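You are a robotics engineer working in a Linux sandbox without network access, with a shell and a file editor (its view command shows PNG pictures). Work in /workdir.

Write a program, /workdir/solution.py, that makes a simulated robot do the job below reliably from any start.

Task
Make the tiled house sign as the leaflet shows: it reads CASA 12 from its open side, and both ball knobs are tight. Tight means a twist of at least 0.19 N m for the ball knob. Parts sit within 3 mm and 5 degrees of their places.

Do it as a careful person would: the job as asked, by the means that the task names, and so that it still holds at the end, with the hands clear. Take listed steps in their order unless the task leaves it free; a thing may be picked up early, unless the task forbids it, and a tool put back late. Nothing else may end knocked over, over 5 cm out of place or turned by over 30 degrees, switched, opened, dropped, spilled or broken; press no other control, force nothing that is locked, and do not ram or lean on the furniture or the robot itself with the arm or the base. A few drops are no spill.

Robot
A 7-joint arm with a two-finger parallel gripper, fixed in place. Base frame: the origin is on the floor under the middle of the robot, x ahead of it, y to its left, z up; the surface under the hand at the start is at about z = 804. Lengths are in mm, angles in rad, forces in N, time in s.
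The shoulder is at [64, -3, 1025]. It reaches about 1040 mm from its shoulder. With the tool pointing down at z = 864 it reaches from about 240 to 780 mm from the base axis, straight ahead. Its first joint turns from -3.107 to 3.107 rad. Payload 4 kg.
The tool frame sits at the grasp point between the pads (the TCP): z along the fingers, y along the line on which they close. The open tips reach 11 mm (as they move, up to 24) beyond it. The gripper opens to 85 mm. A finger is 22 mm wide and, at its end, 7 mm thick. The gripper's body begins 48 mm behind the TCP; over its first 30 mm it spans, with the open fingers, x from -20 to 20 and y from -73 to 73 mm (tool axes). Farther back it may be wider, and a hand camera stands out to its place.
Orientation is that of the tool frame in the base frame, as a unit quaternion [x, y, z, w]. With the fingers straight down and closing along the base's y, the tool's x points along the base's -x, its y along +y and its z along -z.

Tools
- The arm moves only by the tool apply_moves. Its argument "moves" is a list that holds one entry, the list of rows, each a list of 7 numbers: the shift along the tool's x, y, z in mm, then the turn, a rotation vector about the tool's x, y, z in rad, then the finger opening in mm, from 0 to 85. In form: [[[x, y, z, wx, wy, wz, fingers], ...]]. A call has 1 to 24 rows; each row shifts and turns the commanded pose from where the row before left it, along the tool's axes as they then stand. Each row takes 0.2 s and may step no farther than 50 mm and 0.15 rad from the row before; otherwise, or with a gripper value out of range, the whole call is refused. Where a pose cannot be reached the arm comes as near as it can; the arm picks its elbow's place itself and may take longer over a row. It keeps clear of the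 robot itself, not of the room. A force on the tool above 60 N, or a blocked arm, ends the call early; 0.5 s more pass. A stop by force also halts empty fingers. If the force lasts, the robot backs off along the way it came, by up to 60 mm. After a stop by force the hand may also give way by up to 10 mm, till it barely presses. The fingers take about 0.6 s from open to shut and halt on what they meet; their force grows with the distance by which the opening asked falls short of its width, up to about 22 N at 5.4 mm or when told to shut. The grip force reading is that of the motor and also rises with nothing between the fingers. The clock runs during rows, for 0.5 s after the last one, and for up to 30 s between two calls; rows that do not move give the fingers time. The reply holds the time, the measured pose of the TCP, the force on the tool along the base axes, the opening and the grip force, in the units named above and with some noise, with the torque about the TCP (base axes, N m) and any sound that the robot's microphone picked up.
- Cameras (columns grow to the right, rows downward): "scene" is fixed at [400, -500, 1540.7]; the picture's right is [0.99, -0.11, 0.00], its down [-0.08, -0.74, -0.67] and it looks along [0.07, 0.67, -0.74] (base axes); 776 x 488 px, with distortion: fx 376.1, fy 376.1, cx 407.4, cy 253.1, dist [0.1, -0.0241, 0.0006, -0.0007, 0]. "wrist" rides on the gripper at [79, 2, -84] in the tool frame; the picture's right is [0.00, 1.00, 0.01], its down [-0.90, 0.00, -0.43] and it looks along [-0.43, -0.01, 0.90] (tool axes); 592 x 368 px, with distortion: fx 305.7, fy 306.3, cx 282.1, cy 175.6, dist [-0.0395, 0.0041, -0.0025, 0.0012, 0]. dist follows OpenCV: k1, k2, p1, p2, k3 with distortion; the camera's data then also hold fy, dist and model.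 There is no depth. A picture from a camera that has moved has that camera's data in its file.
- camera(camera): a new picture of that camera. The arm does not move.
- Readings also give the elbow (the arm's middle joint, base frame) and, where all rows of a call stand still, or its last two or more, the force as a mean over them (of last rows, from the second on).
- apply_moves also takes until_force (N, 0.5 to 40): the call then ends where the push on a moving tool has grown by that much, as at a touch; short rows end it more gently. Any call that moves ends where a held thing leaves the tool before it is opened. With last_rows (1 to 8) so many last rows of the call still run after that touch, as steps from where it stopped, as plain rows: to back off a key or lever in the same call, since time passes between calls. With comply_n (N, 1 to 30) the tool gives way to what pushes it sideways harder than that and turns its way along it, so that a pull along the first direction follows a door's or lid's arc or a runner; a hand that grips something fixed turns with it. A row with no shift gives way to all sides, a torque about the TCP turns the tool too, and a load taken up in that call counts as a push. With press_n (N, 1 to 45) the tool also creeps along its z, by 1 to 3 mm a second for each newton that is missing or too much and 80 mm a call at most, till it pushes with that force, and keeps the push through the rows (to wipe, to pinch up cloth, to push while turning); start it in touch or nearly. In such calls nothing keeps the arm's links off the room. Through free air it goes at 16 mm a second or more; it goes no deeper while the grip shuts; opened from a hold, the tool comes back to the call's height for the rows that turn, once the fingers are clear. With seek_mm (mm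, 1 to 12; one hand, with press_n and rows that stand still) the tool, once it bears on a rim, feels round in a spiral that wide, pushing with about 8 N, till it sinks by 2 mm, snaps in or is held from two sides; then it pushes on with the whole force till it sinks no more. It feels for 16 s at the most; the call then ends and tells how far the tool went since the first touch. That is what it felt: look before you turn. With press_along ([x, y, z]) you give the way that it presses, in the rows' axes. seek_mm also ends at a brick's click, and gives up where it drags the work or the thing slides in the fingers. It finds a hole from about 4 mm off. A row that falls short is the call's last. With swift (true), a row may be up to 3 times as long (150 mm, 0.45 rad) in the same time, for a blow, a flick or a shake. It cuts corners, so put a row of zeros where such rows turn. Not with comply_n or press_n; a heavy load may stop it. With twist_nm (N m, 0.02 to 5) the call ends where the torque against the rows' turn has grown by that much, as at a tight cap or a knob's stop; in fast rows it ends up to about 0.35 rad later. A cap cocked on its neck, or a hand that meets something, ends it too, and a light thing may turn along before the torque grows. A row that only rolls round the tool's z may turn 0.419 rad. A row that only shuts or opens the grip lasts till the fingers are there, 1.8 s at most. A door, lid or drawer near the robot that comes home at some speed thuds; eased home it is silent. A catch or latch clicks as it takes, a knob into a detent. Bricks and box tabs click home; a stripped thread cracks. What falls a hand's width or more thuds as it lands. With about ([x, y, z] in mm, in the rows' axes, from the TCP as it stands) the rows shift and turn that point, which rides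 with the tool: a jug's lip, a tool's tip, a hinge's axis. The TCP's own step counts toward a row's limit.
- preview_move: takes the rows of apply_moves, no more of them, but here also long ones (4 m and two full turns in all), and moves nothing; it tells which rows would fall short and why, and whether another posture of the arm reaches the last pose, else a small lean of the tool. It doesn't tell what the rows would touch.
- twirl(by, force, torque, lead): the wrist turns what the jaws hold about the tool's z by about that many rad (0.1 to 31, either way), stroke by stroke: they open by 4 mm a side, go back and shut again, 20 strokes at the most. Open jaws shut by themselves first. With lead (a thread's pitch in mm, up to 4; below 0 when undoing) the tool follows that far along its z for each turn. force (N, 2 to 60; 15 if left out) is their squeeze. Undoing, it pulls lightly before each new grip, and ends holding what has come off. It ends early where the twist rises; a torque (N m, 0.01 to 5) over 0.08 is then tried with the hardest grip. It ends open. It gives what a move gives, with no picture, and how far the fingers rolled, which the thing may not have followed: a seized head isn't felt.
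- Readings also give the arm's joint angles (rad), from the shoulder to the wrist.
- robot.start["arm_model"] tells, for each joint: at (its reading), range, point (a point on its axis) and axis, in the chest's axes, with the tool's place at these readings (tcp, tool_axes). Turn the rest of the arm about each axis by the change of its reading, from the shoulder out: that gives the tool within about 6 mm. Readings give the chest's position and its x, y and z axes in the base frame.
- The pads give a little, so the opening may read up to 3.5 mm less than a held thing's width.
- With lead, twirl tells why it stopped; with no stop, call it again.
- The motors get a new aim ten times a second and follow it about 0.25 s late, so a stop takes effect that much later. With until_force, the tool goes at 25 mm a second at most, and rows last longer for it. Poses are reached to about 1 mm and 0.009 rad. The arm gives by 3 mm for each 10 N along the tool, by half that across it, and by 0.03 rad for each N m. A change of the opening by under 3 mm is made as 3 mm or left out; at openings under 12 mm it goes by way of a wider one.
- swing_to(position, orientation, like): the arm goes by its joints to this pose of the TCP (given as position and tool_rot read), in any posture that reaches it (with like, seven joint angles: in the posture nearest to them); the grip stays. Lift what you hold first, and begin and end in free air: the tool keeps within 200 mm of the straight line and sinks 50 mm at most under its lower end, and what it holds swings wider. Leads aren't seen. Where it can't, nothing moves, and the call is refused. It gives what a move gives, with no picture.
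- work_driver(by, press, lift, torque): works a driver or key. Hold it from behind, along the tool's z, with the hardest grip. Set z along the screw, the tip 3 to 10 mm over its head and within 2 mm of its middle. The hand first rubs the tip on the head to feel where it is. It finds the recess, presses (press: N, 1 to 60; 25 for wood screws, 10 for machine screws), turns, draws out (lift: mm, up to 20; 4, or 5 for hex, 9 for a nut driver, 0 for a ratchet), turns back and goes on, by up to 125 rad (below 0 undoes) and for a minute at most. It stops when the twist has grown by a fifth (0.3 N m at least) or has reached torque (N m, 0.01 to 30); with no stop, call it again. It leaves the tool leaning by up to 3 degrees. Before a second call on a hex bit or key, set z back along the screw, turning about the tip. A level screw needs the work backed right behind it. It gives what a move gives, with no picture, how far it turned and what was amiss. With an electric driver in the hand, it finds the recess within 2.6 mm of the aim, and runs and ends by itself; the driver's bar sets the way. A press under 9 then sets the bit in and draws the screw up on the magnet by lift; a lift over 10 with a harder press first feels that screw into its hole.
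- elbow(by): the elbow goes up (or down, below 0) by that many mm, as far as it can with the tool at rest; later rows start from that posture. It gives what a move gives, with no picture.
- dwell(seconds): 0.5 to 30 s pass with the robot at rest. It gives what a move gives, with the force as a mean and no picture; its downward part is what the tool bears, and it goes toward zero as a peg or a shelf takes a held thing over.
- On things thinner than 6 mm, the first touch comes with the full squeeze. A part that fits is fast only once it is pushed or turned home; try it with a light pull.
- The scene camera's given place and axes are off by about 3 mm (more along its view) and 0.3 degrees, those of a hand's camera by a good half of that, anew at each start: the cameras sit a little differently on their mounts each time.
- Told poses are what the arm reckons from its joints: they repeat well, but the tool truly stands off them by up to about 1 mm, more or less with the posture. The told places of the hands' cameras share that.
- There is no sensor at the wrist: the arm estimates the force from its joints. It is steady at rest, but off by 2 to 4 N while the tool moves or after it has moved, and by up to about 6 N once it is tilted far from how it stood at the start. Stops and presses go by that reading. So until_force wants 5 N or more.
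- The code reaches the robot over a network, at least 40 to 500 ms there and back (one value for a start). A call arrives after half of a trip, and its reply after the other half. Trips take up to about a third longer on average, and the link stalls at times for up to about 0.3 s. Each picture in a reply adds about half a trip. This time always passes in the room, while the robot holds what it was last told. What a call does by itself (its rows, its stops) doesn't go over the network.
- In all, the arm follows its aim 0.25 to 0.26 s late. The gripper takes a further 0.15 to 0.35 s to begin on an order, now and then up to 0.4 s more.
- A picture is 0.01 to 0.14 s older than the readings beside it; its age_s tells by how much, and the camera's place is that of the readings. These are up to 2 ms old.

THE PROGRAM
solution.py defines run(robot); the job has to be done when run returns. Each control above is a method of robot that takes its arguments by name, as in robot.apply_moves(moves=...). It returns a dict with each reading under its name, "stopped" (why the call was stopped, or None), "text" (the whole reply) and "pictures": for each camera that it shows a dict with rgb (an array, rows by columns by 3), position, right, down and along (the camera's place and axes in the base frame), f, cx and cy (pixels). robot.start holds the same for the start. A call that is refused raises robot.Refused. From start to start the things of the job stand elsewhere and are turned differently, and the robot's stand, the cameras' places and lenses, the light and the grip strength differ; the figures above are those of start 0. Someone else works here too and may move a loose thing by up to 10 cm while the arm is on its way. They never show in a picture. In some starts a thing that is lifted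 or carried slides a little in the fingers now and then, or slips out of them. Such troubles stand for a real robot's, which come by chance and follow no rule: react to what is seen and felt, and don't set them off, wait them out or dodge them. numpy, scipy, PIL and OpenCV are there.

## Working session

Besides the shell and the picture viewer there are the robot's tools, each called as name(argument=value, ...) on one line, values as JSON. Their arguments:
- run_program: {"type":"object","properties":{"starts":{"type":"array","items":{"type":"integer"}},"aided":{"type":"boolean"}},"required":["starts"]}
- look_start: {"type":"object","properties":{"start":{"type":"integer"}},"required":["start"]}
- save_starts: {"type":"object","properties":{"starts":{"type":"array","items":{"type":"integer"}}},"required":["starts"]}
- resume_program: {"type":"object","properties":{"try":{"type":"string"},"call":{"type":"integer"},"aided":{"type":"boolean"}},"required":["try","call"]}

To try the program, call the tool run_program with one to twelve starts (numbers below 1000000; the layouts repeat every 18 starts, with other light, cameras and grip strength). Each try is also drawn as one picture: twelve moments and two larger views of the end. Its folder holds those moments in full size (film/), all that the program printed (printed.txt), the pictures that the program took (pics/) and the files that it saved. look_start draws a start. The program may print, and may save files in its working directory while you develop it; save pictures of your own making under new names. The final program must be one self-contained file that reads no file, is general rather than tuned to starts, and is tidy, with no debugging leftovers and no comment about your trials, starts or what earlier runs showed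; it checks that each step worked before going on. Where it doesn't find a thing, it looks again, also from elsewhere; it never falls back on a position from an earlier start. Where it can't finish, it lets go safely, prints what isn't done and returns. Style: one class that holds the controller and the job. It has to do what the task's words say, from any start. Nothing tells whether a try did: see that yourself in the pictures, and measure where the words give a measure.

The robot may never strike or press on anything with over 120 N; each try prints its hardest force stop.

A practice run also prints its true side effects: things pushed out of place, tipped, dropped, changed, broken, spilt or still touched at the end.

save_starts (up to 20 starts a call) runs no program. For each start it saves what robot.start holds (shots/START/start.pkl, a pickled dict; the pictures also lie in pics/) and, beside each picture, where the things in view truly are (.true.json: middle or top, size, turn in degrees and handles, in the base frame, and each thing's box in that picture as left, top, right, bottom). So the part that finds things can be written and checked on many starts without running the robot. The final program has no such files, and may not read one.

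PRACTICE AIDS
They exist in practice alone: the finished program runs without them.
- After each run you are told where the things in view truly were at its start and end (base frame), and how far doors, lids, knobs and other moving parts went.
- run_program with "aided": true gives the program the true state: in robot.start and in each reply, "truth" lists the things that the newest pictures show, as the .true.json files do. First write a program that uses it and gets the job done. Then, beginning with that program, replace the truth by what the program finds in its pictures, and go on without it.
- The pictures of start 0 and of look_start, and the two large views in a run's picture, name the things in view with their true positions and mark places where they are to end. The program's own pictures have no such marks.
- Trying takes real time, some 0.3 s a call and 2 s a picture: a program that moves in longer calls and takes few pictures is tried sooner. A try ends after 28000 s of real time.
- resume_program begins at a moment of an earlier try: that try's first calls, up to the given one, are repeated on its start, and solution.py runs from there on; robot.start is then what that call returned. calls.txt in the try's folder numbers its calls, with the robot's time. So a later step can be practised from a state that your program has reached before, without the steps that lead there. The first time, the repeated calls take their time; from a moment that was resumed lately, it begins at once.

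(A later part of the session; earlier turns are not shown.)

```bash
cd /workdir && cat src/3_vision.py
```

```text
# ------------------------------------------------------------------------------ vision


def camera_pose(picture):
    axes = np.transpose([picture["right"], picture["down"], picture["along"]])
    return pose(picture["position"], Rotation.from_matrix(axes).as_matrix())


def make_view(picture, tool, gap, mount):
    """A wrist picture without its distortion, with the pixels that the fingers leave free."""
    lens = np.array([[picture["f"], 0, picture["cx"]], [0, picture["fy"], picture["cy"]], [0, 0, 1]])
    rows, columns = picture["rgb"].shape[:2]
    source = cv2.initUndistortRectifyMap(lens, np.array(picture["dist"], float), None, lens,
                                         (columns, rows), cv2.CV_32FC1)
    rgb = cv2.remap(np.float32(picture["rgb"]), *source, cv2.INTER_CUBIC, None, cv2.BORDER_REPLICATE)
    rgb = cv2.GaussianBlur(rgb.clip(0, 255), (0, 0), 0.6)
    view = Record(rgb=rgb, soft=cv2.GaussianBlur(np.log(rgb + 12), (0, 0), 1.0), lens=lens,
                  at=camera_pose(picture) @ mount)
    free = cv2.remap(np.ones((rows, columns), np.uint8), *source, cv2.INTER_NEAREST)
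    for corners in hand_shape(gap).corners[:8]:
        outline = cv2.convexHull(np.int32(np.round(project(view, apply(tool, corners)))))
        cv2.fillConvexPoly(free, outline, 0)
    view.free = np.float32(cv2.erode(free, np.ones((5, 5)), borderValue=0))
    return view


def project(view, points):
    seen = (points - view.at[:3, 3]) @ (view.at[:3, :3] @ view.lens.T)
    return seen[..., :2] / np.maximum(seen[..., 2:], 1.0)


def sample(image, pixels):
    """An image's values at pixels, and zeros outside of it."""
    flat = np.float32(pixels).reshape(-1, 2)
    grid = np.pad(flat, ((0, 1024 - len(flat) % 1024), (0, 0))).reshape(-1, 1024, 2)
    values = cv2.remap(image, grid, None, cv2.INTER_LINEAR).reshape(-1, *image.shape[2:])
    return values[:len(flat)].reshape(pixels.shape[:-1] + image.shape[2:])


def outline(edges, at, view):
    """Where a view shows edge samples, the way across each, and on which side the outside is."""
    eye = np.einsum("...ji,...j->...i", at[..., :3, :3], view.at[:3, 3] - at[..., :3, 3])
    rays = edges[:, :3] - eye[..., None, :]
    across, radius = unit(np.cross(edges[:, 3:6], rays)), edges[:, 12]
    first, second = (np.sign((rays * edges[:, k:k + 3]).sum(-1)) for k in (6, 9))
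    bulge = radius * (1 + 0.5 * (radius / norm(rays)) ** 2)
    return Record(points=apply(at, edges[:, :3] + bulge[..., None] * across),
                  across=across @ np.swapaxes(at[..., :3, :3], -1, -2),
                  side=np.sign(radius) + (first - second) / 2, facing=np.minimum(first, second) <= 0)


def hidden(view, points, parts, onward=False):
    """Which points have a part between them and the camera (or, with onward, behind them)."""
    rays = unit(view.at[:3, 3] - points) * (-1 if onward else 1)
    steps = np.r_[0:12:1.5, 12:160:4.0]
    covered = np.zeros(len(points), bool)
    for part in parts:
        start, way = apply(inverse(part.at), points), rays @ part.at[:3, :3]
        near = ~covered & (norm(np.cross(part.shape.middle - start, way)) < norm(part.shape.half))
        trail = start[near, None] + steps[:, None] * way[near, None]
        covered[near] = (distance(part.shape, trail) < -0.5).any(1)
    return covered


def find_edges(part, view, others, span):
    """Looks across each visible edge sample of a part for steps in colour, up to span pixels off."""
    line = outline(part.shape.edges, part.at, view)
    keep = line.facing & (sample(view.free, project(view, line.points)) > 0.99)
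    keep[keep] = ~hidden(view, line.points[keep], [part, *others])
    points, across, side = line.points[keep], line.across[keep], line.side[keep]
    side[hidden(view, points + side[:, None] * across, [part], onward=True)] = 0
    pixels = project(view, points)
    way = project(view, points + across) - pixels
    offsets = np.arange(-span - 2, span + 3.0)
    probe = pixels[:, None] + offsets[:, None] * unit(way)[:, None]
    colours = sample(view.rgb, probe)
    step = norm(colours[:, 2:] - colours[:, :-2])
    before, here, after = step[:, :-2], step[:, 1:-1], step[:, 2:]
    peak = (here > before) & (here >= after) & (sample(view.free, probe)[:, 2:-2] > 0.99)
    change = np.log(colours[:, 3:-1] + 20) - np.log(colours[:, 1:-3] + 20)
    strength = peak * np.tanh(norm(change) / 0.25) ** 2
    strength *= np.where(side[:, None] * (change @ part.shape.tint) > 0.02, 0.1, 1.0)
    place = offsets[2:-2] + peak * 0.5 * (after - before) / np.maximum(2 * here - before - after, 1e-3)
    return Record(points=points, slope=across * norm(way)[:, None], side=side,
                  place=place, strength=strength)


def edge_equations(found, origin, axes):
    """How each edge moves in the picture as a body shifts along and turns about the given axes."""
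    return np.c_[found.slope @ axes, np.cross(found.points - origin, found.slope) @ axes]


def solve_edges(equations, found, leeway, sofar, blurs):
    """The motion that best lays edges on their steps in colour, and how well each then lies."""
    place, strength = np.vstack([f.place for f in found]), np.vstack([f.strength for f in found])
    motion = np.zeros(len(leeway))
    for blur in blurs:
        miss = place - (equations @ motion)[:, None]
        weight = strength * np.exp(-0.5 * (miss / blur) ** 2)
        weight /= weight.sum(1, keepdims=True) + 0.12
        trust = 0.25 / blur ** 2
        normal = trust * (equations.T * weight.sum(1)) @ equations + np.diag(leeway ** -2.0)
        motion = np.linalg.solve(normal, trust * equations.T @ (weight * place).sum(1)
                                 - sofar / leeway ** 2)
    return motion, weight.sum(1)


def moved(at, motion, origin, axes):
    turn = rot(axes @ motion[3:])
    return pose(origin + axes @ motion[:3] + turn @ (at[:3, 3] - origin), turn @ at[:3, :3])


def fit(part, views, others, leeway, about=None, spans=(7, 4, 3), sofar=(0,) * 6):
    """Moves a part onto its edges in the views and returns the share of its outline that is seen.

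    The leeway is the likely shift and turn in the axes of the pose about, the part's own if left out.
    """
    about = part.at if about is None else about
    leeway, sofar = np.array(leeway, float), np.array(sofar, float)
    for span in spans:
        found = [find_edges(part, view, others, span) for view in views]
        origin, axes = apply(about, sofar[:3]), about[:3, :3]
        equations = np.vstack([edge_equations(f, origin, axes) for f in found])
        motion, held = solve_edges(equations, found, leeway, sofar, np.geomspace(span / 2, span / 5, 6))
        part.at, sofar = moved(part.at, motion, origin, axes), sofar + motion
    outer = np.concatenate([f.side for f in found]) != 0
    return held[outer].sum() / max(outer.sum(), 10)


def calibrate(parts, leeways, views):
    """Fits all parts together with the camera's seat on the hand, and returns the seat's correction."""
    leeway = np.concatenate([*leeways, [2.0] * 3, [0.003] * 3])
    sofar, mount = np.zeros(len(leeway)), np.eye(4)
    for span in (6, 4, 3, 3):
        found, blocks = [], []
        for (k, part), view in itertools.product(enumerate(parts), views):
            found.append(find_edges(part, view, parts[:k] + parts[k + 1:], span))
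            blocks.append(np.zeros((len(found[-1].points), len(leeway))))
            blocks[-1][:, 6 * k:6 * k + 6] = edge_equations(found[-1], part.at[:3, 3], part.at[:3, :3])
            blocks[-1][:, -6:] = -edge_equations(found[-1], view.at[:3, 3], view.at[:3, :3])
        motion, _ = solve_edges(np.vstack(blocks), found, leeway, sofar,
                                np.geomspace(span / 2, span / 4, 6))
        sofar += motion
        steps = pose(motion.reshape(-1, 6)[:, :3], rot(motion.reshape(-1, 6)[:, 3:]))
        for thing, step in [*zip(parts, steps), *[(view, steps[-1]) for view in views]]:
            thing.at = thing.at @ step
        mount = mount @ steps[-1]
    return mount


def contrast(body, poses, views, width, stride):
    """How well each pose's outline has the part's colour inside it and another one outside."""
    total, count = 0.0, 0.0
    edges = body.edges[np.random.default_rng(0).permutation(len(body.edges))[::stride]]
    for view in views:
        middle = apply(inverse(view.at), apply(poses, body.middle))
        shown = (np.abs(middle[:, :2]) < middle[:, 2:] * [1, 0.6] + body.half.max()).all(1)
        line = outline(edges, poses[shown], view)
        which, place = np.nonzero(line.side)
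        points = line.points[which, place]
        outward = line.across[which, place] * line.side[which, place, None] * width
        image = np.dstack([view.soft @ np.float32(body.tint), view.free])
        inner, outer = (sample(image, project(view, points + way)) for way in (-outward, outward))
        weight = (inner[:, 1] * outer[:, 1] > 0.99) * 300 / norm(points - view.at[:3, 3])
        which = np.flatnonzero(shown)[which]
        total += np.bincount(which, weight * np.tanh((inner[:, 0] - outer[:, 0]) / 0.35), len(poses))
        count += np.bincount(which, weight, len(poses))
    return total / (count + 0.15 * len(edges))


def crosswise_edges(view):
    """An image of how sharply the colour steps from row to row."""
    step = norm(np.gradient(ndimage.gaussian_filter1d(view.soft, 1.5, axis=1), axis=0))
    ridge = np.maximum(step - ndimage.gaussian_filter1d(step, 4, axis=0), 0)
    return ridge / (ndimage.maximum_filter1d(ridge, 7, axis=0) + 0.02)


def likeness(poses, views, stride=1):
    """How much the face of a tile at each pose looks like each design, in its two best views."""
    points = GLAZE_POINTS.reshape(24, 14, 3)[::stride, stride // 2::stride].reshape(-1, 3)
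    blur = 0.3 * stride + 0.25
    designs = ndimage.gaussian_filter(GLAZE, (0, 1.3 * blur, blur, 0))[:, ::stride, stride // 2::stride]
    shading = np.linalg.qr(np.kron(np.vander(points[:, 2], 2), np.eye(3)))[0].astype(np.float32)

    def pattern(colours):
        colours = np.float32(colours).reshape(len(colours), len(shading))
        colours = colours - colours @ shading @ shading.T
        return colours / np.sqrt((colours ** 2).sum(1, keepdims=True) + 0.04 ** 2 * len(shading))

    scores = np.zeros((2, len(poses), len(DESIGNS)), np.float32)
    for view in views:
        middle = apply(poses, TILE.middle)
        shown = (unit(middle - view.at[:3, 3]) * poses[:, :3, 1]).sum(1) > 0.2
        shown &= sample(view.free, project(view, middle)) > 0.5
        cameras = np.float32(view.lens @ inverse(view.at)[:3] @ poses[shown])
        seen = np.float32(np.c_[points, np.ones(len(points))]) @ np.swapaxes(cameras, 1, 2)
        score = pattern(sample(view.soft, seen[..., :2] / seen[..., 2:])) @ pattern(designs).T
        scores[:, shown] = np.sort([*scores[:, shown], score], axis=0)[1:]
    return scores[1] + 0.4 * np.maximum(scores[0] - 0.4, 0)


def resting_poses(body, area, levels, tips, count, rng):
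    """Batches of random poses of a part that rests in an area, tipped by one of some angles about its x."""
    upsets = rot(np.outer(np.radians(tips), EX))
    depths = upsets[:, 2] @ body.middle - lowest(body, pose(axes=upsets))
    for left in range(count, 0, -20000):
        size = min(left, 20000)
        choice = rng.integers(len(tips), size=size)
        axes = rot(np.outer(rng.uniform(-np.pi, np.pi, size), EZ)) @ upsets[choice]
        middles = np.c_[rng.uniform(*area, (size, 2)), rng.choice(levels, size) + depths[choice]]
        yield pose(middles - axes @ body.middle, axes)


def best_apart(body, poses, scores, count):
    """The best-scoring poses that differ from each other."""
    marks = apply(poses, body.middle + np.diag(body.half) * body.keyed) * [1, 1, 2]
    tree = cKDTree(marks.reshape(-1, 9))
    chosen, left = [], np.ones(len(poses), bool)
    for k in np.argsort(-scores):
        if left[k] and len(chosen) < count:
            chosen.append(k)
            left[tree.query_ball_point(tree.data[k], 12, p=np.inf)] = False
    return chosen


def rate(body, poses, views, spread):
    """How well a part matches the views at poses that may be off by the spread."""
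    if body is TILE:
        return likeness(poses, views, 2 if spread > 2.5 else 1).max(1)
    stride = max(1, len(body.edges) // (50 if spread > 2.5 else 200))
    return contrast(body, poses, views, max(1.25 * spread, 1.2), stride)


def shaken(body, poses, spreads, lean, guesses, views, rng):
    """Poses changed at random; some go along a line of sight to the height of another guess."""
    noise = rng.normal(size=(len(poses), 6)) * spreads[:, None]
    axes, arms = poses[:, :3, :3], np.hypot(np.roll(body.half, 1), np.roll(body.half, 2))
    shift = np.einsum("nij,nj->ni", axes, noise[:, :3] * (1 + body.half / 50))
    middles = apply(poses, body.middle) + shift * [1, 1, 0.5 if lean else 0]
    axes = rot(np.einsum("nij,nj->ni", axes, noise[:, 3:] / arms) * [lean, lean, 1]) @ axes
    if body is KNOB:
        axes[2::3] = rng.choice(guesses, len(axes[2::3]))[:, :3, :3]
    jumpers = middles[1::4]
    rays = jumpers[:, None] - [view.at[:3, 3] for view in views]
    rays = rays[np.arange(len(rays)), (norm(rays) * rng.uniform(1, 2, rays.shape[:2])).argmin(1)]
    heights = apply(rng.choice(guesses, len(rays)), body.middle)[:, 2:]
    jumpers += rays * (heights - jumpers[:, 2:]) / rays[:, 2:]
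    return pose(middles - axes @ body.middle, axes)


def search(body, batches, views, known, rng, lean, count):
    """Refines rough guesses at an unknown part's pose by keeping and shaking the best of them."""
    poses = guesses = np.vstack([batch[np.argsort(-rate(body, batch, views, 4))[:800]] for batch in batches])
    for spread, kept, copies in ((4, 3000, 16), (3.5, 800, 24), (3, 250, 40), (2.5, 3 * count, 60),
                                 (2, count, 60), (1.5, count, 60), (1, count, 60), (0.7, count, 60), (0, count, 1)):
        scores = rate(body, poses, views, spread)
        for other in known:
            scores -= distance(other.shape, apply(inverse(other.at) @ poses, body.middle)) < 2
        best = best_apart(body, poses, scores, kept)
        if not spread:
            return poses[best], scores[best]
        spreads = np.tile(np.linspace(0, 1.3 * spread, copies), len(best))
        poses = shaken(body, np.repeat(poses[best], copies, axis=0), spreads, lean, guesses, views, rng)


def overlaps(part, others):
    """Whether a part would share its room with another one."""
    main = part.shape.solids[0]
    core = apply(part.at, main[:3] + np.outer([-0.6, 0, 0.6], main[3:6] * (main[3:6] > 12)))
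    return any(distance(other.shape, apply(inverse(other.at), core)).min() < 1
               or other.shape is part.shape and norm(middle_of(other) - middle_of(part)) < 22
               for other in others)


def refit(part, views, others, lean, spans):
    """Fits a part that rests on something; with no lean it keeps its height and stays upright."""
    turn = 4 / norm(part.shape.half)
    leeway = [3, 3, 3 if lean else 0.4, 0.001 + 0.1 * lean, 0.001 + 0.1 * lean, turn]
    return fit(part, views, others, leeway, pose(middle_of(part)), spans)


def detect(body, kind, guesses, views, known, rng, lean, count):
    """The parts of one shape that the views show near the guesses, the surest first."""
    candidates, found = [], []
    for at, score in zip(*search(body, guesses, views, known, rng, lean, count)):
        part = Record(shape=body, at=at, home=None, misses=[], named=body is not TILE_BACK, tight=False)
        if score > body.least and not overlaps(part, known):
            support = refit(part, views, known, lean, (3, 3) if body is TILE else (6, 4, 3))
            part.surety = score - body.least + support
            part.kind = DESIGNS[likeness(at[None], views).argmax()] if body is TILE else kind
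            part.shape = SHAPES[kind]
            candidates.append(part)
    for part in sorted(candidates, key=lambda part: -part.surety):
        if part.surety > 0.55 and not overlaps(part, known + found):
            found.append(part)
    return found


def fit_in_hand(part, views, pinch, rng):
    """Moves a held part onto its pictures.

    The pose of the pinch has its y along the closing line and its z upward.  The edges along that
    line tell how the part has sunk and pivoted between the pads; the others place it sideways.
    """
    views = [Record(**{**vars(view), "at": views[-1].at}) for view in views]
    line = outline(part.shape.edges, part.at, views[0])
    edges = part.shape.edges[line.facing & (np.abs(line.across @ pinch[:3, 1]) < 0.65)
                             & ~hidden(views[0], line.points, [part])]
    image = np.mean([crosswise_edges(view) for view in views], 0)
    slips = np.outer(np.r_[0, rng.uniform(-25, 9, 7999)], np.eye(6)[2])
    for spread in (6, 1.5, 0.5, 0.25):
        noise = rng.normal(size=slips.shape) * [1, 0, 1, 0, 0.03, 0]
        slips += noise * spread * (np.arange(len(slips)) % 40 / 40)[:, None] ** 2
        poses = pinch @ pose(slips[:, :3], rot(slips[:, 3:])) @ inverse(pinch) @ part.at
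        points = outline(edges, poses, views[0]).points
        x, z, pivot = slips[:, ::2].T
        doubt = np.log1p(np.c_[x, np.maximum(z, 0) / 2, z / 2, pivot / 0.03] ** 2) @ [0.06, 0.03, 0.02, 0.06]
        best = np.argsort(doubt - sample(image, project(views[0], points)).sum(1) / (len(edges) + 1))[:200]
        slips = np.repeat(slips[best], 40, axis=0)
    part.at = poses[best[0]]
    return fit(part, views, [], [0.02, 0.3, 0.02, 0.01, 0.0003, 0.004], pinch, (4, 3))


def roughness(points, views):
    """How strong the edges are at points on a surface, in the middling one of the views that show them."""
    amounts = []
    for view in views:
        grey = view.soft.mean(2)
        image = np.dstack([cv2.morphologyEx(grey, cv2.MORPH_GRADIENT, np.ones((5, 5))), view.free])
        amount, free = np.moveaxis(sample(image, project(view, points)), -1, 0)
        amounts.append(np.ma.masked_where(free < 0.99, amount))
    return np.ma.median(np.ma.stack(amounts), axis=0).filled(1.0)


def ribbing(at, views):
    """How plainly the side of the frame that a pose calls the open one shows its dividers."""
    along = SLOT_PITCH * (np.arange(8 * 26) / 26 - 4)
    points = apply(at, combos(along, [-6.5], np.arange(24, 46, 3)).T)
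    amounts = [0.0]
    for view in views:
        rays = unit(points - view.at[:3, 3]) @ at[:3, :3]
        pixels = project(view, points)
        usable = (sample(view.free, pixels) > 0.99) & (rays[:, 1] > 0.25)
        slots = sample(view.soft, pixels).reshape(8, 26, -1).mean(2)[usable.reshape(8, -1).all(1)]
        if len(slots) > 1:
            slopes = slots[:, 2:] - slots[:, :-2]
            amounts.append(np.sqrt(max(np.median((slopes[1:] * slopes[:-1]).mean(1)), 0)))
    return max(amounts)
```

```bash
cd /workdir && sed -n 1,330p src/4_builder.py
```

```text
# ----------------------------------------------------------------------------- the job

TOUCH = 6.0          # N that count as a touch
TIGHT = 0.19         # N m that a knob has to bear
WRIST_GIVE = 0.03    # rad for each N m
THREAD_PITCH = 1.0
BENCH_GUESS = 802.0
TOURS = [(0, 0), (70, 100), (-60, 50)]     # how far outward and how much closer each look round goes


def stands(part):
    """Whether a part stands upright on a flat foot, so that one view fixes its pose."""
    return part.kind not in ("knob", "rail") and tilt_of(part.at) < 0.05 and not part.misses


class SignBuilder:
    """Finds the parts and builds the sign in the leaflet's order.  Setbacks raise RuntimeError."""

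    def __init__(self, robot):
        self.robot = robot
        self.rng = np.random.default_rng(0)
        self.arm = measure_arm(robot.start)
        self.note(robot.start)
        self.camera = inverse(self.tool) @ camera_pose(robot.start["pictures"]["wrist"])
        self.mount = np.eye(4)
        self.opening = 85.0
        self.bench = BENCH_GUESS
        self.frame = self.site = self.held = None
        self.parts, self.scenery, self.views = [], [], []

    # Moving

    def note(self, reply):
        self.reply = reply
        self.tool = pose(reply["position"], Rotation.from_quat(reply["tool_rot"]).as_matrix())
        self.joints = np.array(reply["joint angles"])

    def follow(self, path, **limits):
        """Runs through poses that begin with the present one; tells whether it got to the end."""
        steps = inverse(path[:-1]) @ path[1:]
        rows = np.c_[steps[:, :3, 3], rotvec(steps[:, :3, :3]), np.full(len(steps), self.opening)]
        for k in range(0, len(rows), 24):
            self.note(self.robot.apply_moves(moves=[rows[k:k + 24].tolist()], **limits))
            self.check_grip()
            if self.reply["stopped"] or "out of reach" in self.reply["text"]:
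                return False
        return True

    def move(self, target, step=45.0, turn=0.145, **limits):
        return self.follow(path_between(self.tool, target, step, turn), **limits)

    def feel(self, target, step):
        """Goes toward a pose until the hand touches; a stop is tried again, since the force is noisy."""
        for attempt in range(4):
            start = self.tool
            if self.move(target, 1.5 if attempt == 1 else step, until_force=TOUCH):
                return
            if attempt and norm((self.tool - start)[:3, 3]) < 1.5:
                return

    def swing(self, target, like):
        self.note(self.robot.swing_to(
            position=target[:3, 3].tolist(), like=like.tolist(),
            orientation=Rotation.from_matrix(target[:3, :3]).as_quat().tolist()))
        self.check_grip()

    def within_reach(self, tool):
        """A pose with its fingers righted, or leaning outward, just as far as the arm needs."""
        heading, lean = split_turn(tool[:3, :3])
        hinge = unit(np.cross(tool[:3, 3] - self.arm.shoulder, EZ))
        righted, outward = combos(np.linspace(0, 1, 11), np.arange(0, 0.7, 0.02))
        changes = np.outer(outward, hinge) - np.outer(righted, lean)
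        tools = pose(tool[:3, 3], rot(lean + changes) @ pointing(np.degrees(heading)))
        lacking = np.maximum(0.1 - slack(self.arm, tools)[:, :6].min(1), 0)
        return tools[np.argmin(norm(changes) + 20 * lacking)]

    def overhead(self, tool, extra=0.0):
        """A pose raised until the hand and its load pass over everything on the bench."""
        points = hand_shape(self.held.width if self.held else 0).corners.reshape(-1, 3)
        if self.held:
            points = np.vstack([points, apply(self.held.grip, self.held.shape.corners.reshape(-1, 3))])
        tops = [apply(part.at, part.shape.corners)[..., 2].max() for part in self.others(self.held)]
        ceiling = max(tops, default=self.bench + 150) + (28 if self.held else 14) + extra
        return self.within_reach(raised(tool, ceiling - (points @ tool[2, :3]).min()))

    def travel(self, target):
        """Goes up, across and down to a pose, turning the way that the last joint allows."""
        drift = abs(self.joints[2]) if abs(self.joints[2]) > 0.55 else 0.0
        start, end = self.overhead(self.tool, min(25 * drift ** 2, 50)), self.overhead(target)
        if start[2, 3] > self.tool[2, 3] + 3:
            self.move(start, 35.0)
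        if drift:
            self.swing(start, posture(self.arm, start))
        paths = [path_between(self.tool, end, 45.0, 0.145, laps) for laps in (0, -1, 1)]
        rolls = [np.unwrap([self.joints[6], *posture(self.arm, path)[:, 6]]) for path in paths]
        if not self.follow(paths[np.argmin([np.abs(roll).max() for roll in rolls])]):
            if self.reply["stopped"]:
                raise RuntimeError("the way was blocked")
            self.move(self.overhead(self.tool, 50))
            self.swing(self.overhead(target, 50), posture(self.arm, end))
            self.move(end)
        if not np.allclose(end, target) and not self.move(target, 30.0):
            raise RuntimeError("a pose was not reached")

    def settle(self, target):
        """Closes in on a near pose by the joints, since rows leave very small steps out."""
        self.swing(target, self.joints)

    def pause(self):
        self.note(self.robot.dwell(seconds=0.5))
        self.check_grip()

    def set_fingers(self, opening):
        self.opening = float(np.clip(opening, 0, 85))
        self.follow(np.array([self.tool] * 3))

    def check_grip(self):
        if self.held:
            self.held.at = self.tool @ self.held.grip
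            if self.reply["finger_gap"] < self.held.width - 4:
                self.held = None
                raise RuntimeError("the part slipped out of the fingers")

    def effort(self, tools, origin):
        """A cost of going from some joint angles to tool poses; infinite where they are out of reach."""
        spare = slack(self.arm, tools).min(-1)
        way = np.abs(posture(self.arm, tools) - origin)[..., 4:].sum(-1)
        return np.where(spare > 0, 0.15 * way + 4 * np.maximum(0.3 - spare, 0), np.inf)

    # Looking

    def others(self, part):
        return [other for other in self.parts if other is not part]

    def picture(self):
        self.pause()
        picture = self.robot.camera(camera="wrist")["pictures"]["wrist"]
        gap = self.held.width if self.held else self.reply["finger_gap"]
        return make_view(picture, self.tool, gap, self.mount)

    def look(self, target, eyes, penalties=0.0):
        """Takes a picture of a point from the best of some camera places, or as near to it as it can."""
        eyes = np.atleast_2d(eyes)
        inward = np.arange(0, 240, 20.0 if len(eyes) == 1 else 120.0)
        penalties = (np.zeros(len(eyes)) + penalties + inward[:, None] / 25).ravel()
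        eyes = (eyes + inward[:, None, None] * unit((self.arm.shoulder - eyes) * [1, 1, 0])).reshape(-1, 3)
        axes = pointing(*combos(np.arange(0, 360, 15), np.arange(-40, 21, 10), (-20, 0, 20)))
        if self.held:
            axes = self.tool[None, :3, :3]
        tools = pose(eyes[:, None] - axes @ self.camera[:3, 3], axes)
        seen = np.einsum("...ji,...j->...i", axes @ self.camera[:3, :3], (target - eyes)[:, None])
        off = norm(seen[..., :2] / np.maximum(seen[..., 2:], 1) * [0.7, 1] + [0, 0.1])
        costs = (penalties[:, None] + 8 * off ** 2 + 40 * np.maximum(off - 0.45, 0)
                 + tilt_of(tools) + self.effort(tools, self.joints)
                 + np.maximum(self.bench + 160 - tools[..., 2, 3], 0) / 10)
        hand = hand_shape(85)
        for k in np.argsort(costs, axis=None)[:300]:
            tool = self.overhead(tools.reshape(-1, 4, 4)[k])
            if clearance(hand, tool, self.scenery) > 20:
                if not self.held:
                    self.opening = 85.0
                self.travel(tool)
                return self.picture()
        raise RuntimeError("there is no place to look from")

    def look_at(self, part):
        """Takes close pictures of a part, from places that differ and where little hides it."""
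        if part.shape.half[0] > 100:
            nearer = np.copysign(150, apply(inverse(part.at), self.tool[:3, 3])[0])
            targets = apply(part.at, np.outer([nearer, 0, -nearer], EX))
        else:
            targets = [middle_of(part)] * (1 if stands(part) else 2)
        angle, away = combos(np.radians(np.arange(0, 360, 30)), (60, 95, 125))
        points = apply(part.at, part.shape.edges[::len(part.shape.edges) // 30, :3])
        near, views = [other for other in self.others(part) if other is not self.held], []
        for target in targets:
            eyes = np.c_[target[:2] + away[:, None] * np.c_[np.cos(angle), np.sin(angle)],
                         0 * away + self.bench + 260]
            penalties = np.array([[hidden(Record(at=pose(eye)), points, near, onward).mean()
                                   for onward in (False, True)] for eye in eyes]) @ [4.0, 2.0]
            if part.shape is TILE:
                penalties += 12 * unit(eyes - target) @ part.at[:3, 1]
            for view in views:
                penalties += np.maximum(150 - norm(eyes - view.at[:3, 3]), 0) / 40
            views.append(self.look(target, eyes, penalties))
        return views

    def seek(self, kind, tips, views, centre, reach):
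        """The parts of a kind's shape that are not yet known and rest, so tipped, within reach of a point."""
        body = TILE_BACK if kind in DESIGNS and tips[0] > 0 else SHAPES[kind]
        if body is FRAME:
            levels, lean = ([0], 0) if self.frame else (np.arange(-15, 16, 3), 0.02)
        elif any(tips) and body is not KNOB:
            levels, lean = [0, 0, 3, 6, 8, 8, 11, 14, 18, 18], 1
        else:
            levels, lean = [0, RACK_HEIGHT, RACK_HEIGHT], 0.5 * any(tips)
        area = centre[:2] + np.outer([-1, 1], reach)
        number = int(body.density * np.prod(area[1] - area[0]))
        guesses = resting_poses(body, area, self.bench + np.array(levels), tips, number, self.rng)
        count = 6 + 4 * sum(SHAPES[name] is SHAPES[kind] for name, _ in STEPS)
        known = self.others(self.held) + self.scenery
        return detect(body, kind, guesses, views, known, self.rng, lean, count)

    def find_frame(self):
        """Sweeps over the bench from high up until the frame is seen."""
        axes = pointing(180, -25)
        for ahead in (520, 600, 440):
            for y in sorted(range(-330, 471, 200), reverse=bool(self.tool[1, 3] > 70)):
                self.travel(self.within_reach(pose([ahead, y, 1210] - axes @ self.camera[:3, 3], axes)))
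                self.views.append(self.picture())
            for frame in self.seek("frame", [0], self.views, np.array([560, 50]), (300, 450)):
                if frame.at[0, 1] < 0:
                    frame.at = spun(frame.at, 2)[1]
                return frame
        raise RuntimeError("the frame was not found")

    def look_over_site(self, swerve, closer):
        """Pictures both racks from behind and from in front, and the frame's near side."""
        behind, before = 130 - closer, closer - 300
        stops = [((440, behind, 260), (380, -60, 45)), ((290, behind, 260), (330, -60, 45)),
                 ((440, before, 270), (380, -90, 45)), ((290, before, 270), (330, -90, 45)),
                 ((130, -130, 260), (130, 0, 20))]
        first = 1 if apply(inverse(self.site), self.tool[:3, 3])[0] > 0 else -1
        views = []
        for side, way in ((first, stops), (-first, stops[::-1])):
            for eye, target in way:
                places = np.multiply([target, eye + swerve * EX], [side, 1, 1])
                views.append(self.look(*apply(self.site, places)))
        return views

    def missing(self, body=None):
        """The kinds of the parts that are not known, of one shape or of all."""
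        kinds = Counter(kind for kind, _ in STEPS) - Counter(part.kind for part in self.parts)
        return [kind for kind in kinds.elements() if body is None or SHAPES[kind] is body]

    def take_stock(self, views, fallen, centre=None, reach=(280, 640)):
        """Adds the missing parts that the views show, if so asked also those that have fallen over."""
        centre = apply(self.site, (0, -110, 0)) if centre is None else centre
        for body in (PILLAR, KNOB, RAIL, TILE):
            found = [part for tips in body.rests[:3 if fallen else 1] for kind in self.missing(body)[:1]
                     for part in self.seek(kind, tips, views, centre, reach)]
            for part in sorted(found, key=lambda part: -part.surety):
                if part.kind in self.missing() and not overlaps(part, self.parts):
                    self.parts.append(part)

    def calibrate(self):
        leeways = [[3, 3, 3, 0.001, 0.001, 0.02] if part is self.frame else
                   [2, 2, 0.5, 0.002, 0.002, 0.05] if part.kind not in ("knob", "rail") else
                   [2, 2, 2, 0.05, 0.05, 0.02] for part in self.parts]
        self.mount = self.mount @ calibrate(self.parts, leeways, self.views)
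        self.frame.at = pose(self.frame.at[:3, 3], rot(EZ * yaw_of(self.frame.at[:3, 0])))
        self.bench = self.frame.at[2, 3]

    def survey(self):
        """Finds the frame, its open side and the parts."""
        self.views = [make_view(self.robot.start["pictures"]["wrist"], self.tool, 85.0, self.mount)]
        self.frame = self.find_frame()
        self.parts, self.site, self.bench = [self.frame], self.frame.at, self.frame.at[2, 3]
        self.scenery = [Record(shape=LEAFLET, at=self.site @ pose((0, 70, 0), rot(-EX * np.pi / 6)))]
        for tour in TOURS:
            self.views += self.look_over_site(*tour)
            if tour == TOURS[0] and ribbing(self.frame.at, self.views) < 0.04:
                self.frame.at = spun(self.frame.at, 2)[1]
            self.calibrate()
            self.take_stock(self.views[-20:], tour == TOURS[-1])
            if not self.missing():
                break
        self.calibrate()
        return True

    def still_there(self, part, views):
        """Refits a part in new views; tells whether it is where it was thought to be."""
        trial = Record(shape=part.shape, at=part.at)
        lean = 0 if stands(part) or len(views) == 1 else 0.5
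        support = refit(trial, views, self.others(part), lean, (6, 4, 3))
        body = TILE_BACK if part.shape is TILE and trial.at[2, 1] > 0.3 else part.shape
        if body is TILE:
            scores = likeness(trial.at[None], views)[0]
            alike = DESIGNS[scores.argmax()] == part.kind if scores.max() > TILE.least else part.named
            support += max(scores.max() - TILE.least, 0)
        else:
            alike = contrast(body, trial.at[None], views, 1.2, 1)[0] > 0.6 * body.least
        if not alike or support < 0.42 or norm(middle_of(trial) - middle_of(part)) > 5:
            return False
        part.at, part.named = trial.at, part.named or body is TILE
        return True

    def look_round(self, part, angles):
        """Pictures the place where a part was, from farther off."""
        centre = np.append(middle_of(part)[:2], self.bench + 30)
        return [self.look(centre, centre + [170 * np.cos(angle), 170 * np.sin(angle), 270])
                for angle in np.radians(angles)]

    def find(self, part):
        """Tells whether a part is where it was thought to be; if not, looks for it farther and farther round."""
        views = self.look_at(part)
        places = [part.at]
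        if norm((middle_of(part) - self.homes(part)[0, :3, 3])[:2]) < 12:
            places.append(self.homes(part)[0])
        for angles in ((), (0, 180), (60, 120, 240, 300)):
            views += self.look_round(part, angles)
            self.parts = self.others(part)
            for part.at in places:
                if self.still_there(part, views):
                    self.parts.append(part)
                    return True
            if angles:
                self.take_stock(views, True, middle_of(part), (160, 160))
                if part.kind not in self.missing():
                    break
        return False

    def find_frame_again(self):
        """Brings the frame's pose up to date, and with it those of the parts that are in it."""
        frame, before = self.frame, self.frame.at
        riders = [part for part in self.others(self.held) if part.home and self.is_home(part)]
        views = self.look_at(frame)
        if not self.still_there(frame, views):
            views += self.look_round(frame, (120, 240))
            everything = self.parts
            self.parts = [part for part in everything if not any(part is own for own in [frame, *riders])]
            matches = self.seek("frame", [0], views, before[:3, 3], (160, 160))
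            self.parts = everything
            if not matches:
                raise RuntimeError("the frame is nowhere to be seen")
            frame.at = matches[0].at
        heading = frame.at[:3, 0] * np.sign(frame.at[:3, 0] @ before[:3, 0])
        frame.at = pose([*frame.at[:2, 3], self.bench], rot(EZ * yaw_of(heading)))
        for rider in riders:
            rider.at = frame.at @ inverse(before) @ rider.at
```

```bash
cd /workdir && sed -n 331,660p src/4_builder.py; cat harness.py
```

```text
    def choose(self, kind, home):
        """The part that is to go to a place; the whole bench is searched again if none is known."""
        for tour in (None, *TOURS):
            if tour:
                self.take_stock(self.look_over_site(*tour), True)
            spare = [part for part in self.parts if part.kind == kind and part.home in (None, home)]
            if spare:
                return min(spare, key=lambda part: (
                    part.home is None, norm(part.at[:3, 3] - apply(self.frame.at, home))))
        raise LookupError("it is nowhere to be seen")

    # Handling

    def plan_grasp(self, part, goals, fitting):
        """The best way to take a part so that the hand can also bring it to one of some poses."""
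        floor = np.clip(lowest(part.shape, part.at), self.bench, self.bench + RACK_HEIGHT + 1)
        options = []
        for hold in part.shape.holds:
            if fitting and not hold[3]:
                continue
            tools = grasps(part, hold, floor)
            onward = self.placing_costs(part, inverse(tools)[:, None] @ part.at, hold[2], goals, fitting)
            costs = (self.effort(tools, self.joints) + self.effort(shifted(tools, 35 * EZ), self.joints)
                     + 3 * tilt_of(tools) ** 2 + onward.min(1, initial=np.inf))
            for missed in part.misses:
                change = inverse(missed.tool) @ tools
                costs += 2 * np.maximum(1 - norm(rotvec(change[:, :3, :3]) * [1.5, 0.5, 1.5])
                                        - norm(np.subtract(hold[0], missed.hold[0])) / 20, 0)
            options += [Record(cost=cost, tool=tool, hold=hold) for cost, tool in zip(costs, tools)]
        near = [other for other in self.others(part)
                if distance(other.shape, apply(inverse(other.at), part.at[:3, 3])) < 300] + self.scenery
        best = Record(cost=np.inf)
        for option in sorted(options, key=lambda option: option.cost)[:150]:
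            way = shifted(option.tool, np.outer([0, 15, 35, 60], EZ))
            for play in (16, 8):
                cost = option.cost + (16 - play) / 16
                if cost < best.cost:
                    room = clearance(hand_shape(option.hold[2] + play), way, near)
                    cost += 0.4 * max(6 - room, 0) + 20 * max(1.5 - room, 0)
                    if cost < best.cost:
                        best = Record(cost=cost, tool=option.tool, hold=option.hold, play=play)
        if best.cost > 60:
            raise RuntimeError("the hand cannot get at it")
        return best

    def placing_costs(self, part, grips, width, goals, fitting):
        tools = goals @ inverse(grips)
        rise = part.shape.mouth - part.home[2] + 28 if fitting else 60
        costs = self.effort(tools, 0) + self.effort(shifted(tools, rise * EZ), 0) + tilt_of(tools) ** 2
        bottom = tools[..., 2, 3] + (tools[..., 2, :3] @ hand_shape(width + 6).corners.reshape(-1, 3).T).min(-1)
        costs += np.maximum(self.bench + 32 - bottom, 0) / 8 + 6 * (goals[:, 2, 2] < 0.99)
        allowed = bottom > self.bench + 1
        if fitting and part.shape is KNOB:
            costs += 100 * tilt_of(tools)
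        return np.where(allowed, costs, np.inf)

    def grasp(self, part, goals, fitting):
        """Comes down on a part, after a last look at it, and shuts the fingers on it."""
        plan = self.plan_grasp(part, goals, fitting)
        point, closing, width, _ = plan.hold
        before, at = shifted(plan.tool, 36 * EZ), part.at
        self.opening = width + plan.play
        self.travel(before)
        self.settle(before)
        part.misses.append(plan)
        if len(part.misses) == 1 and not self.still_there(part, [self.picture()]):
            raise RuntimeError("it is not under the hand")
        self.feel(shifted(self.tool, -36 * EZ), 5.0)
        if self.reply["stopped"]:
            self.move(shifted(self.tool, 1.5 * EZ))
        if apply(inverse(self.tool) @ at, point)[2] < tip_reach(width):
            self.set_fingers(0)
            if -3.6 < self.reply["finger_gap"] - width < 1.5:
                grip = inverse(self.tool) @ at
                line = grip[:3, :3] @ closing
                axes = rot(np.cross(line, EY * np.sign(line[1]))) @ grip[:3, :3]
                part.pinch = apply(grip, point) * [1, 0, 1]
                part.first_grip = part.grip = pose(part.pinch - axes @ point, axes)
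                part.width, part.source, part.misses = width, at, []
                self.held = part
                return
            self.set_fingers(width + plan.play)
        self.move(before, 15.0)
        raise RuntimeError("the fingers did not get hold of it")

    def pick(self, part, goals, fitting):
        """Takes a part and lifts it; a knob that sits badly on its stud is undone first."""
        self.grasp(part, goals, fitting)
        if part.shape is KNOB and norm((part.at - self.homes(part)[0])[:3, 3]) < 12:
            for _ in range(4):
                self.note(self.robot.twirl(by=-31.0, force=15.0, lead=-THREAD_PITCH))
                if self.reply["finger_gap"] < part.width + 1.5:
                    break
        if not self.move(shifted(self.tool, 24 * EZ), 5.0, until_force=3 * TOUCH):
            self.release()
            raise RuntimeError("it is stuck")

    def release(self, play=12):
        """Opens the fingers a little and lifts them off."""
        part, self.held = self.held, None
        self.set_fingers(part.width + play)
        self.move(shifted(self.tool, 30 * EZ), 10.0)

    def best_goal(self, goals, fitting):
        costs = self.placing_costs(self.held, self.held.grip, self.held.width, goals, fitting)
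        return (costs + self.effort(goals @ inverse(self.held.grip), self.joints)).argmin()

    def measure_grip(self, views):
        """Sees how the held part sits between the pads."""
        part, closing = self.held, self.tool[:3, 1]
        level = unit(np.cross(closing, EZ))
        pinch = pose(apply(self.tool, part.pinch), np.column_stack([level, closing, np.cross(level, closing)]))
        part.at = self.tool @ part.first_grip
        fit_in_hand(part, views, pinch, self.rng)
        part.grip = inverse(self.tool) @ part.at

    def hover(self, at):
        """Carries the held part to a pose, seeing it against two backgrounds, and returns both views."""
        views = []
        for short in (70, 0):
            self.travel(shifted(at, -short * self.site[:3, 1]) @ inverse(self.held.grip))
            views.append(self.picture())
        self.measure_grip(views)
        return views

    def lower(self, height, step):
        """Lowers the held part until it touches or is at a height; tells whether it got there."""
        self.feel(shifted(self.tool, (height - self.held.at[2, 3]) * EZ), step)
        return self.held.at[2, 3] < height + 2

    def free_spots(self, part):
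        """Bare places on the bench before the frame, the best first."""
        along, ahead = combos(np.arange(-220, 221, 20), np.arange(-240, -69, 10))
        spots = apply(self.site, np.c_[along, ahead, 0 * along]) * [1, 1, 0] + self.bench * EZ
        patch = combos(np.arange(-24, 25, 4), np.arange(-24, 25, 4), [0]).T
        costs = 8 * np.maximum(roughness(spots[:, None] + patch, self.views).max(1), 0.12)
        for other in self.others(part):
            costs += np.maximum(110 - distance(other.shape, apply(inverse(other.at), spots)), 0) / 60
        return spots[np.argsort(costs + norm(spots - part.at[:3, 3]) / 1500)[:12]]

    def stopovers(self, part):
        """Poses to put a part down in before it is taken again: upright, or lying as it did."""
        spots = self.free_spots(part)
        lying = pose(axes=(part.source if self.held else part.at)[:3, :3]) @ pose(-part.shape.middle)
        lying = spun(pose(spots[0]), 24) @ shifted(lying, -lowest(part.shape, lying) * EZ)
        if part.shape is KNOB:
            spots = apply(self.frame.at, part.home * combos((0.75, 0.65), [1], [1]).T)
        return np.vstack([lying, *[spun(pose(spot), 24) for spot in spots]])

    def stand_up(self, part):
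        """Sets a lying part upright on a free place; if it is too hemmed in for that, lays it there."""
        goals = self.stopovers(part)
        if not self.held:
            self.pick(part, goals[:48], False)
        tools = goals @ inverse(part.grip)
        costs = (self.placing_costs(part, part.grip, part.width, goals, False)
                 + self.effort(tools, self.joints) + np.arange(len(goals)) // 24 * 0.05)
        hand, near = hand_shape(part.width + 12), self.others(part) + self.scenery
        choices = np.argsort(costs)[:60]
        rooms = [clearance(hand, shifted(tools[k], np.outer([0, 60], EZ)), near) for k in choices]
        goal = goals[choices[np.argmin(costs[choices] + np.maximum(8 - np.array(rooms), 0))]]
        self.hover(raised(goal, self.bench + 160))
        self.set_down(goal)

    def set_down(self, goal):
        part = self.held
        self.travel(shifted(goal, 25 * EZ) @ inverse(part.grip))
        self.settle(shifted(goal, 25 * EZ) @ inverse(part.grip))
        if self.lower(goal[2, 3] + 4, 5.0):
            self.lower(goal[2, 3] - 0.5, 1.5)
        self.release()
        part.at = goal

    def tip_up(self, rail):
        """Rolls a rail that lies on its side until it drops flat, on the patch that it covered before."""
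        rail.at = max(spun(rail.at, 2), key=lambda at: at[2, 1])
        hinge, tilt = rail.at @ pose(-RAIL.half[1] * EY), np.arctan2(*rail.at[2, 1:3])
        angles = np.append(np.linspace(0, tilt - 0.9, 14), tilt)
        slides = np.outer(np.minimum(angles / angles[-2], 1), 28 * unit(rail.at[:3, 2] * [1, 1, 0]))
        rolls = shifted(hinge @ pose(axes=rot(np.outer(angles, -EX))) @ inverse(hinge), slides)
        leaning, flat = rolls[-2:] @ rail.at
        self.grasp(rail, leaning[None], False)
        self.follow(rolls[:-1] @ self.tool)
        self.held, rail.at = None, flat
        self.set_fingers(rail.width + 8)
        self.move(self.tool @ pose(-35 * EZ), 4.0)

    def homes(self, part):
        return spun(self.frame.at @ pose(part.home), part.shape.turns)

    def line_up(self, part):
        """Holds a part right over its place, by one picture of both, and returns that place."""
        goal = self.homes(part)[self.best_goal(self.homes(part), True)]
        rise = (STUD_TOP + 28 - part.home[2]) * EZ
        views = self.hover(shifted(goal, rise))
        frame = Record(shape=FRAME, at=self.frame.at)
        leeway = [0.6, 1.5, 0.1, 0.0005, 0.0005, 0.002]
        if fit(frame, views, self.others(self.frame), leeway, goal, (6, 3)) < 0.4:
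            self.find_frame_again()
            raise RuntimeError("the frame has been moved")
        goal = frame.at @ inverse(self.frame.at) @ goal
        self.settle(shifted(goal, (part.shape.mouth + 26 - part.home[2]) * EZ) @ inverse(part.grip))
        return goal

    def insert(self, part):
        """Lowers the held part into its place, feeling round for the way where it catches."""
        goal = self.line_up(part)
        seat, mouth = goal[2, 3] + 0.6, self.bench + part.shape.mouth
        narrows = min(mouth, self.bench + STUD_SHOULDER)
        free = self.lower(mouth + 4, 5.0)
        if free and part.shape is KNOB:
            self.lower(narrows + 3, 1.5)
            return self.tighten(part)
        if free and self.lower(narrows - 5, 1.5):
            self.lower(seat, 5.0)
        caught = part.at[2, 3] > (seat + narrows) / 2
        for _ in range(3):
            height = part.at[2, 3]
            if height > (seat + narrows) / 2:
                self.follow(np.array([self.tool] * 3), press_n=4.0, seek_mm=3.0,
                            press_along=(-self.tool[2, :3]).tolist())
            if part.at[2, 3] > height - 1:
                break
        if part.at[2, 3] > (seat + narrows) / 2:
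            self.move(shifted(self.tool, (mouth + 28 - part.at[2, 3]) * EZ), 5.0)
        else:
            self.release()
            part.at = goal
        if caught:
            self.find_frame_again()
        if self.held:
            raise RuntimeError("it did not go in")

    def twist(self, width):
        """Turns a knob with the hardest grip and returns the twist that it bore, by the wrist's give."""
        twists = []
        for angle in (0.5, 0.12, 0.12):
            self.set_fingers(0)
            self.move(self.tool @ pose(axes=rot(angle * EZ)), turn=0.06)
            self.pause()
            wound = self.joints[6]
            self.set_fingers(width + 12)
            twists.append((wound - self.joints[6]) / WRIST_GIVE)
            self.move(self.tool @ pose(axes=rot(-angle * EZ)))
        return np.median(twists)

    def tighten(self, knob):
        """Turns a knob that is held on its stud until it is tight."""
        self.held, knob.at = None, self.homes(knob)[0]
        for _ in range(7):
            self.note(self.robot.twirl(by=31.0, force=15.0, torque=1.4 * TIGHT, lead=THREAD_PITCH))
            self.opening = knob.width + 12
            knob.tight = bool(self.reply["stopped"]) and self.twist(knob.width) >= TIGHT
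            if knob.tight:
                break
        self.move(shifted(self.tool, 30 * EZ), 10.0)

    def is_home(self, part):
        homes = self.homes(part)
        off = norm(middle_of(part) - apply(homes[0], part.shape.middle))
        turn = norm(rotvec(homes[:, :3, :3] @ part.at[:3, :3].T)).min()
        return off < 3 and (turn if part.shape.turns < 3 else tilt_of(part.at)) < 0.12

    # The steps

    def work_on(self, kind, home):
        """Does the next thing that brings a part nearer to a place; tells whether it is seen there."""
        part = self.held or self.choose(kind, home)
        part.home = home
        if not self.held:
            if not self.find(part):
                raise RuntimeError("it is no longer where it was")
            if self.is_home(part):
                if part.shape is not KNOB or part.tight:
                    return True
                self.grasp(part, self.homes(part), True)
                self.tighten(part)
                return False
            part.upset, part.tries = tilt_of(part.at) > 0.6 or not part.named, 0
            if not part.upset:
                self.pick(part, self.homes(part), True)
        part.tries += 1
        if part.tries > 3:
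            self.set_down(part.source)
        elif not part.upset:
            self.insert(part)
        elif part.shape is RAIL:
            self.tip_up(part)
        else:
            self.stand_up(part)
        return False

    def withdraw(self):
        """Puts down what is still held and takes the hand clear of the work."""
        if self.held:
            self.set_down(self.held.source)
        return self.move(self.overhead(self.tool, 60))

    def persist(self, name, attempts, action, *arguments):
        """Repeats an action through its setbacks until it tells that it is done."""
        for _ in range(attempts):
            try:
                if action(*arguments):
                    return True
            except (RuntimeError, self.robot.Refused) as setback:
                print(f"{name}: {setback}")
            except LookupError as loss:
                print(f"{name}: {loss}")
                break
        return False

    def build(self):
        steps = list(STEPS)
        if self.persist("survey", 3, self.survey):
            while steps and self.persist(steps[0][0], 20, self.work_on, *steps[0]):
                steps.pop(0)
        self.persist("withdrawal", 3, self.withdraw)
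        print("Not done: " + ", ".join(kind for kind, _ in steps) if steps else "The sign is finished.")


def run(robot):
    SignBuilder(robot).build()


# ---- practice harness
import pickle as _pk, time as _tm, traceback as _tb, copy as _cp
np.set_printoptions(suppress=True,precision=2,linewidth=200)
_L=open('log.txt','w'); _S=[]; _B=[None]; _N=[0]; _CK={}
def _log(*a): __import__('builtins').print(*a,file=_L); _L.flush()
class _R:
    def __init__(s,r): s.r=r; s.start=r.start; s.Refused=r.Refused
    def __getattr__(s,n):
        def f(**k):
            _N[0]+=1
            if n=='apply_moves': _meddle(_B[0],k)
            try: o=getattr(s.r,n)(**k)
            except s.r.Refused as e: _log('  #%d REFUSED'%_N[0],n,e); raise
            b=_B[0]
            if n=='camera':
                _S.append(dict(pictures=o['pictures'],pose={k:v for k,v in b.reply.items() if k not in('pictures','truth')},truth=o.get('truth'),mount=b.mount,held=b.held and b.held.kind,parts=[(p.kind,p.at,p is b.held) for p in b.parts],pinch=b.held and b.held.pinch)); _log('  #%d PIC %d'%(_N[0],len(_S)-1))
            elif n!='dwell':
                extra=[l for l in o['text'].split('\n') if not l.startswith(('time_s','position','tool_rot','wrist_f','moment','finger_gap','grip_f','joint','elbow','chest'))]
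                _log('  #%d %.1f'%(_N[0],o['time_s']),n[:5],len(k['moves'][0]) if 'moves' in k else '',{a:v for a,v in k.items() if a not in('moves','like','position','orientation')} or '',o['position'],'F',o['wrist_force'],'Mz',o['moment'][2],'gap',o['finger_gap'],'q3,7',o['joint angles'][2],o['joint angles'][6],*extra)
            return o
        return f
def _wrap(n):
    g=getattr(SignBuilder,n)
    def f(s,*a,**k):
        if n in('work_on','tighten','withdraw'):
            _CK[_N[0]]=_pk.dumps(dict(mount=s.mount,bench=s.bench,site=s.site,arm=s.arm,camera=s.camera,opening=s.opening,parts=[dict({k:v for k,v in vars(p).items() if k not in('shape','views')},misses=[],held=p is s.held) for p in s.parts]))
        t=_tm.process_time(); _log('>',n,*[getattr(x,'kind',x if isinstance(x,(str,tuple)) else '') for x in a],'call',_N[0])
        try: r=g(s,*a,**k)
        except Exception as e: _log('!',n,repr(e),'' if isinstance(e,RuntimeError) else _tb.format_exc()[-500:]); raise
        p=a[0] if a and hasattr(a[0],'kind') else None
        if n in('still_there','find','is_home','plan_grasp','seek','twist') or _tm.process_time()-t>3:
            _log('<',n,'%.1fs'%(_tm.process_time()-t),r if isinstance(r,(bool,float,np.bool_)) else [(x.kind,round(x.surety,2),x.at[:3,3].round().tolist(),round(np.degrees(tilt_of(x.at)))) for x in r] if n=='seek' else (round(r.cost,1),r.play,'tilt',round(np.degrees(tilt_of(r.tool)))) if n=='plan_grasp' else '',*((p.at[:3,3],'tilt %.1f'%np.degrees(tilt_of(p.at)),'in frame',apply(inverse(s.frame.at),p.at[:3,3])) if p and n=='find' else ()))
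        return r
    setattr(SignBuilder,n,f)
for _n in 'survey seek still_there find plan_grasp pick stand_up insert tighten work_on withdraw find_frame_again tip_up set_down twist release inspect'.split():
    if hasattr(SignBuilder,_n): _wrap(_n)
_fit=fit
def fit(part,views,others,leeway,about=None,*a,**k):
    b=part.at; A=b if about is None else about; r=_fit(part,views,others,leeway,about,*a,**k); D=inverse(A)@part.at@inverse(b)@A
    if len(views)<4 and len(a)<2: _log('    fit',([k for k in SHAPES if SHAPES[k] is part.shape]+['back'])[0].replace('lemon','tile'),'%.2f'%r,D[:3,3],(rotvec(D[:3,:3])*1000).round(1))
    return r
_fih=fit_in_hand
def fit_in_hand(part,view,A,rng):
    b=part.at; r=_fih(part,view,A,rng); D=inverse(A)@part.at@inverse(b)@A; _S[-1]['hand']=part.at
    _log('    hand',part.kind,'%.2f'%r,D[:3,3],(rotvec(D[:3,:3])*1000).round(1),'foot',(part.at-b)[:3,3]@A[:3,:3]); return r
def _restore(robot,ck):
    d=_pk.loads(ck); b=SignBuilder.__new__(SignBuilder); b.robot=robot; b.rng=np.random.default_rng(0); b.note(robot.start); b.held=None; b.views=[]
    P=d.pop('parts'); vars(b).update(d); b.parts=[]
    for p in P:
        h=p.pop('held'); b.parts.append(Record(shape=SHAPES[p['kind']],**{'named':True,'tight':False,**p}))
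        if h: b.held=b.parts[-1]
        if p['kind']=='frame': b.frame=b.parts[-1]
    b.scenery=[Record(shape=LEAFLET,at=b.site@pose((0,70,0),rot(-EX*np.pi/6)))]; _B[0]=b
    return b
def _meddle(b,k): pass
def print(*a):
    _log('PRINT',*a); _P.append(' '.join(map(str,a)))
_P=[]
def _main(robot):
    _B[0]=SignBuilder(robot); _B[0].build()
def run(robot):
    try: _main(_R(robot))
    except Exception: print(_tb.format_exc()[-900:]); _log(_tb.format_exc())
    finally:
        __import__('builtins').print('; '.join('%s x%d'%(k[:(900 if 'Error' in k else 40)],v) for k,v in Counter(_P).items())[-900:])
        _pk.dump(_S,open('shots.pkl','wb')); _pk.dump(_CK,open('ck.pkl','wb')); _log('cpu',_tm.process_time()); _L.close()
```

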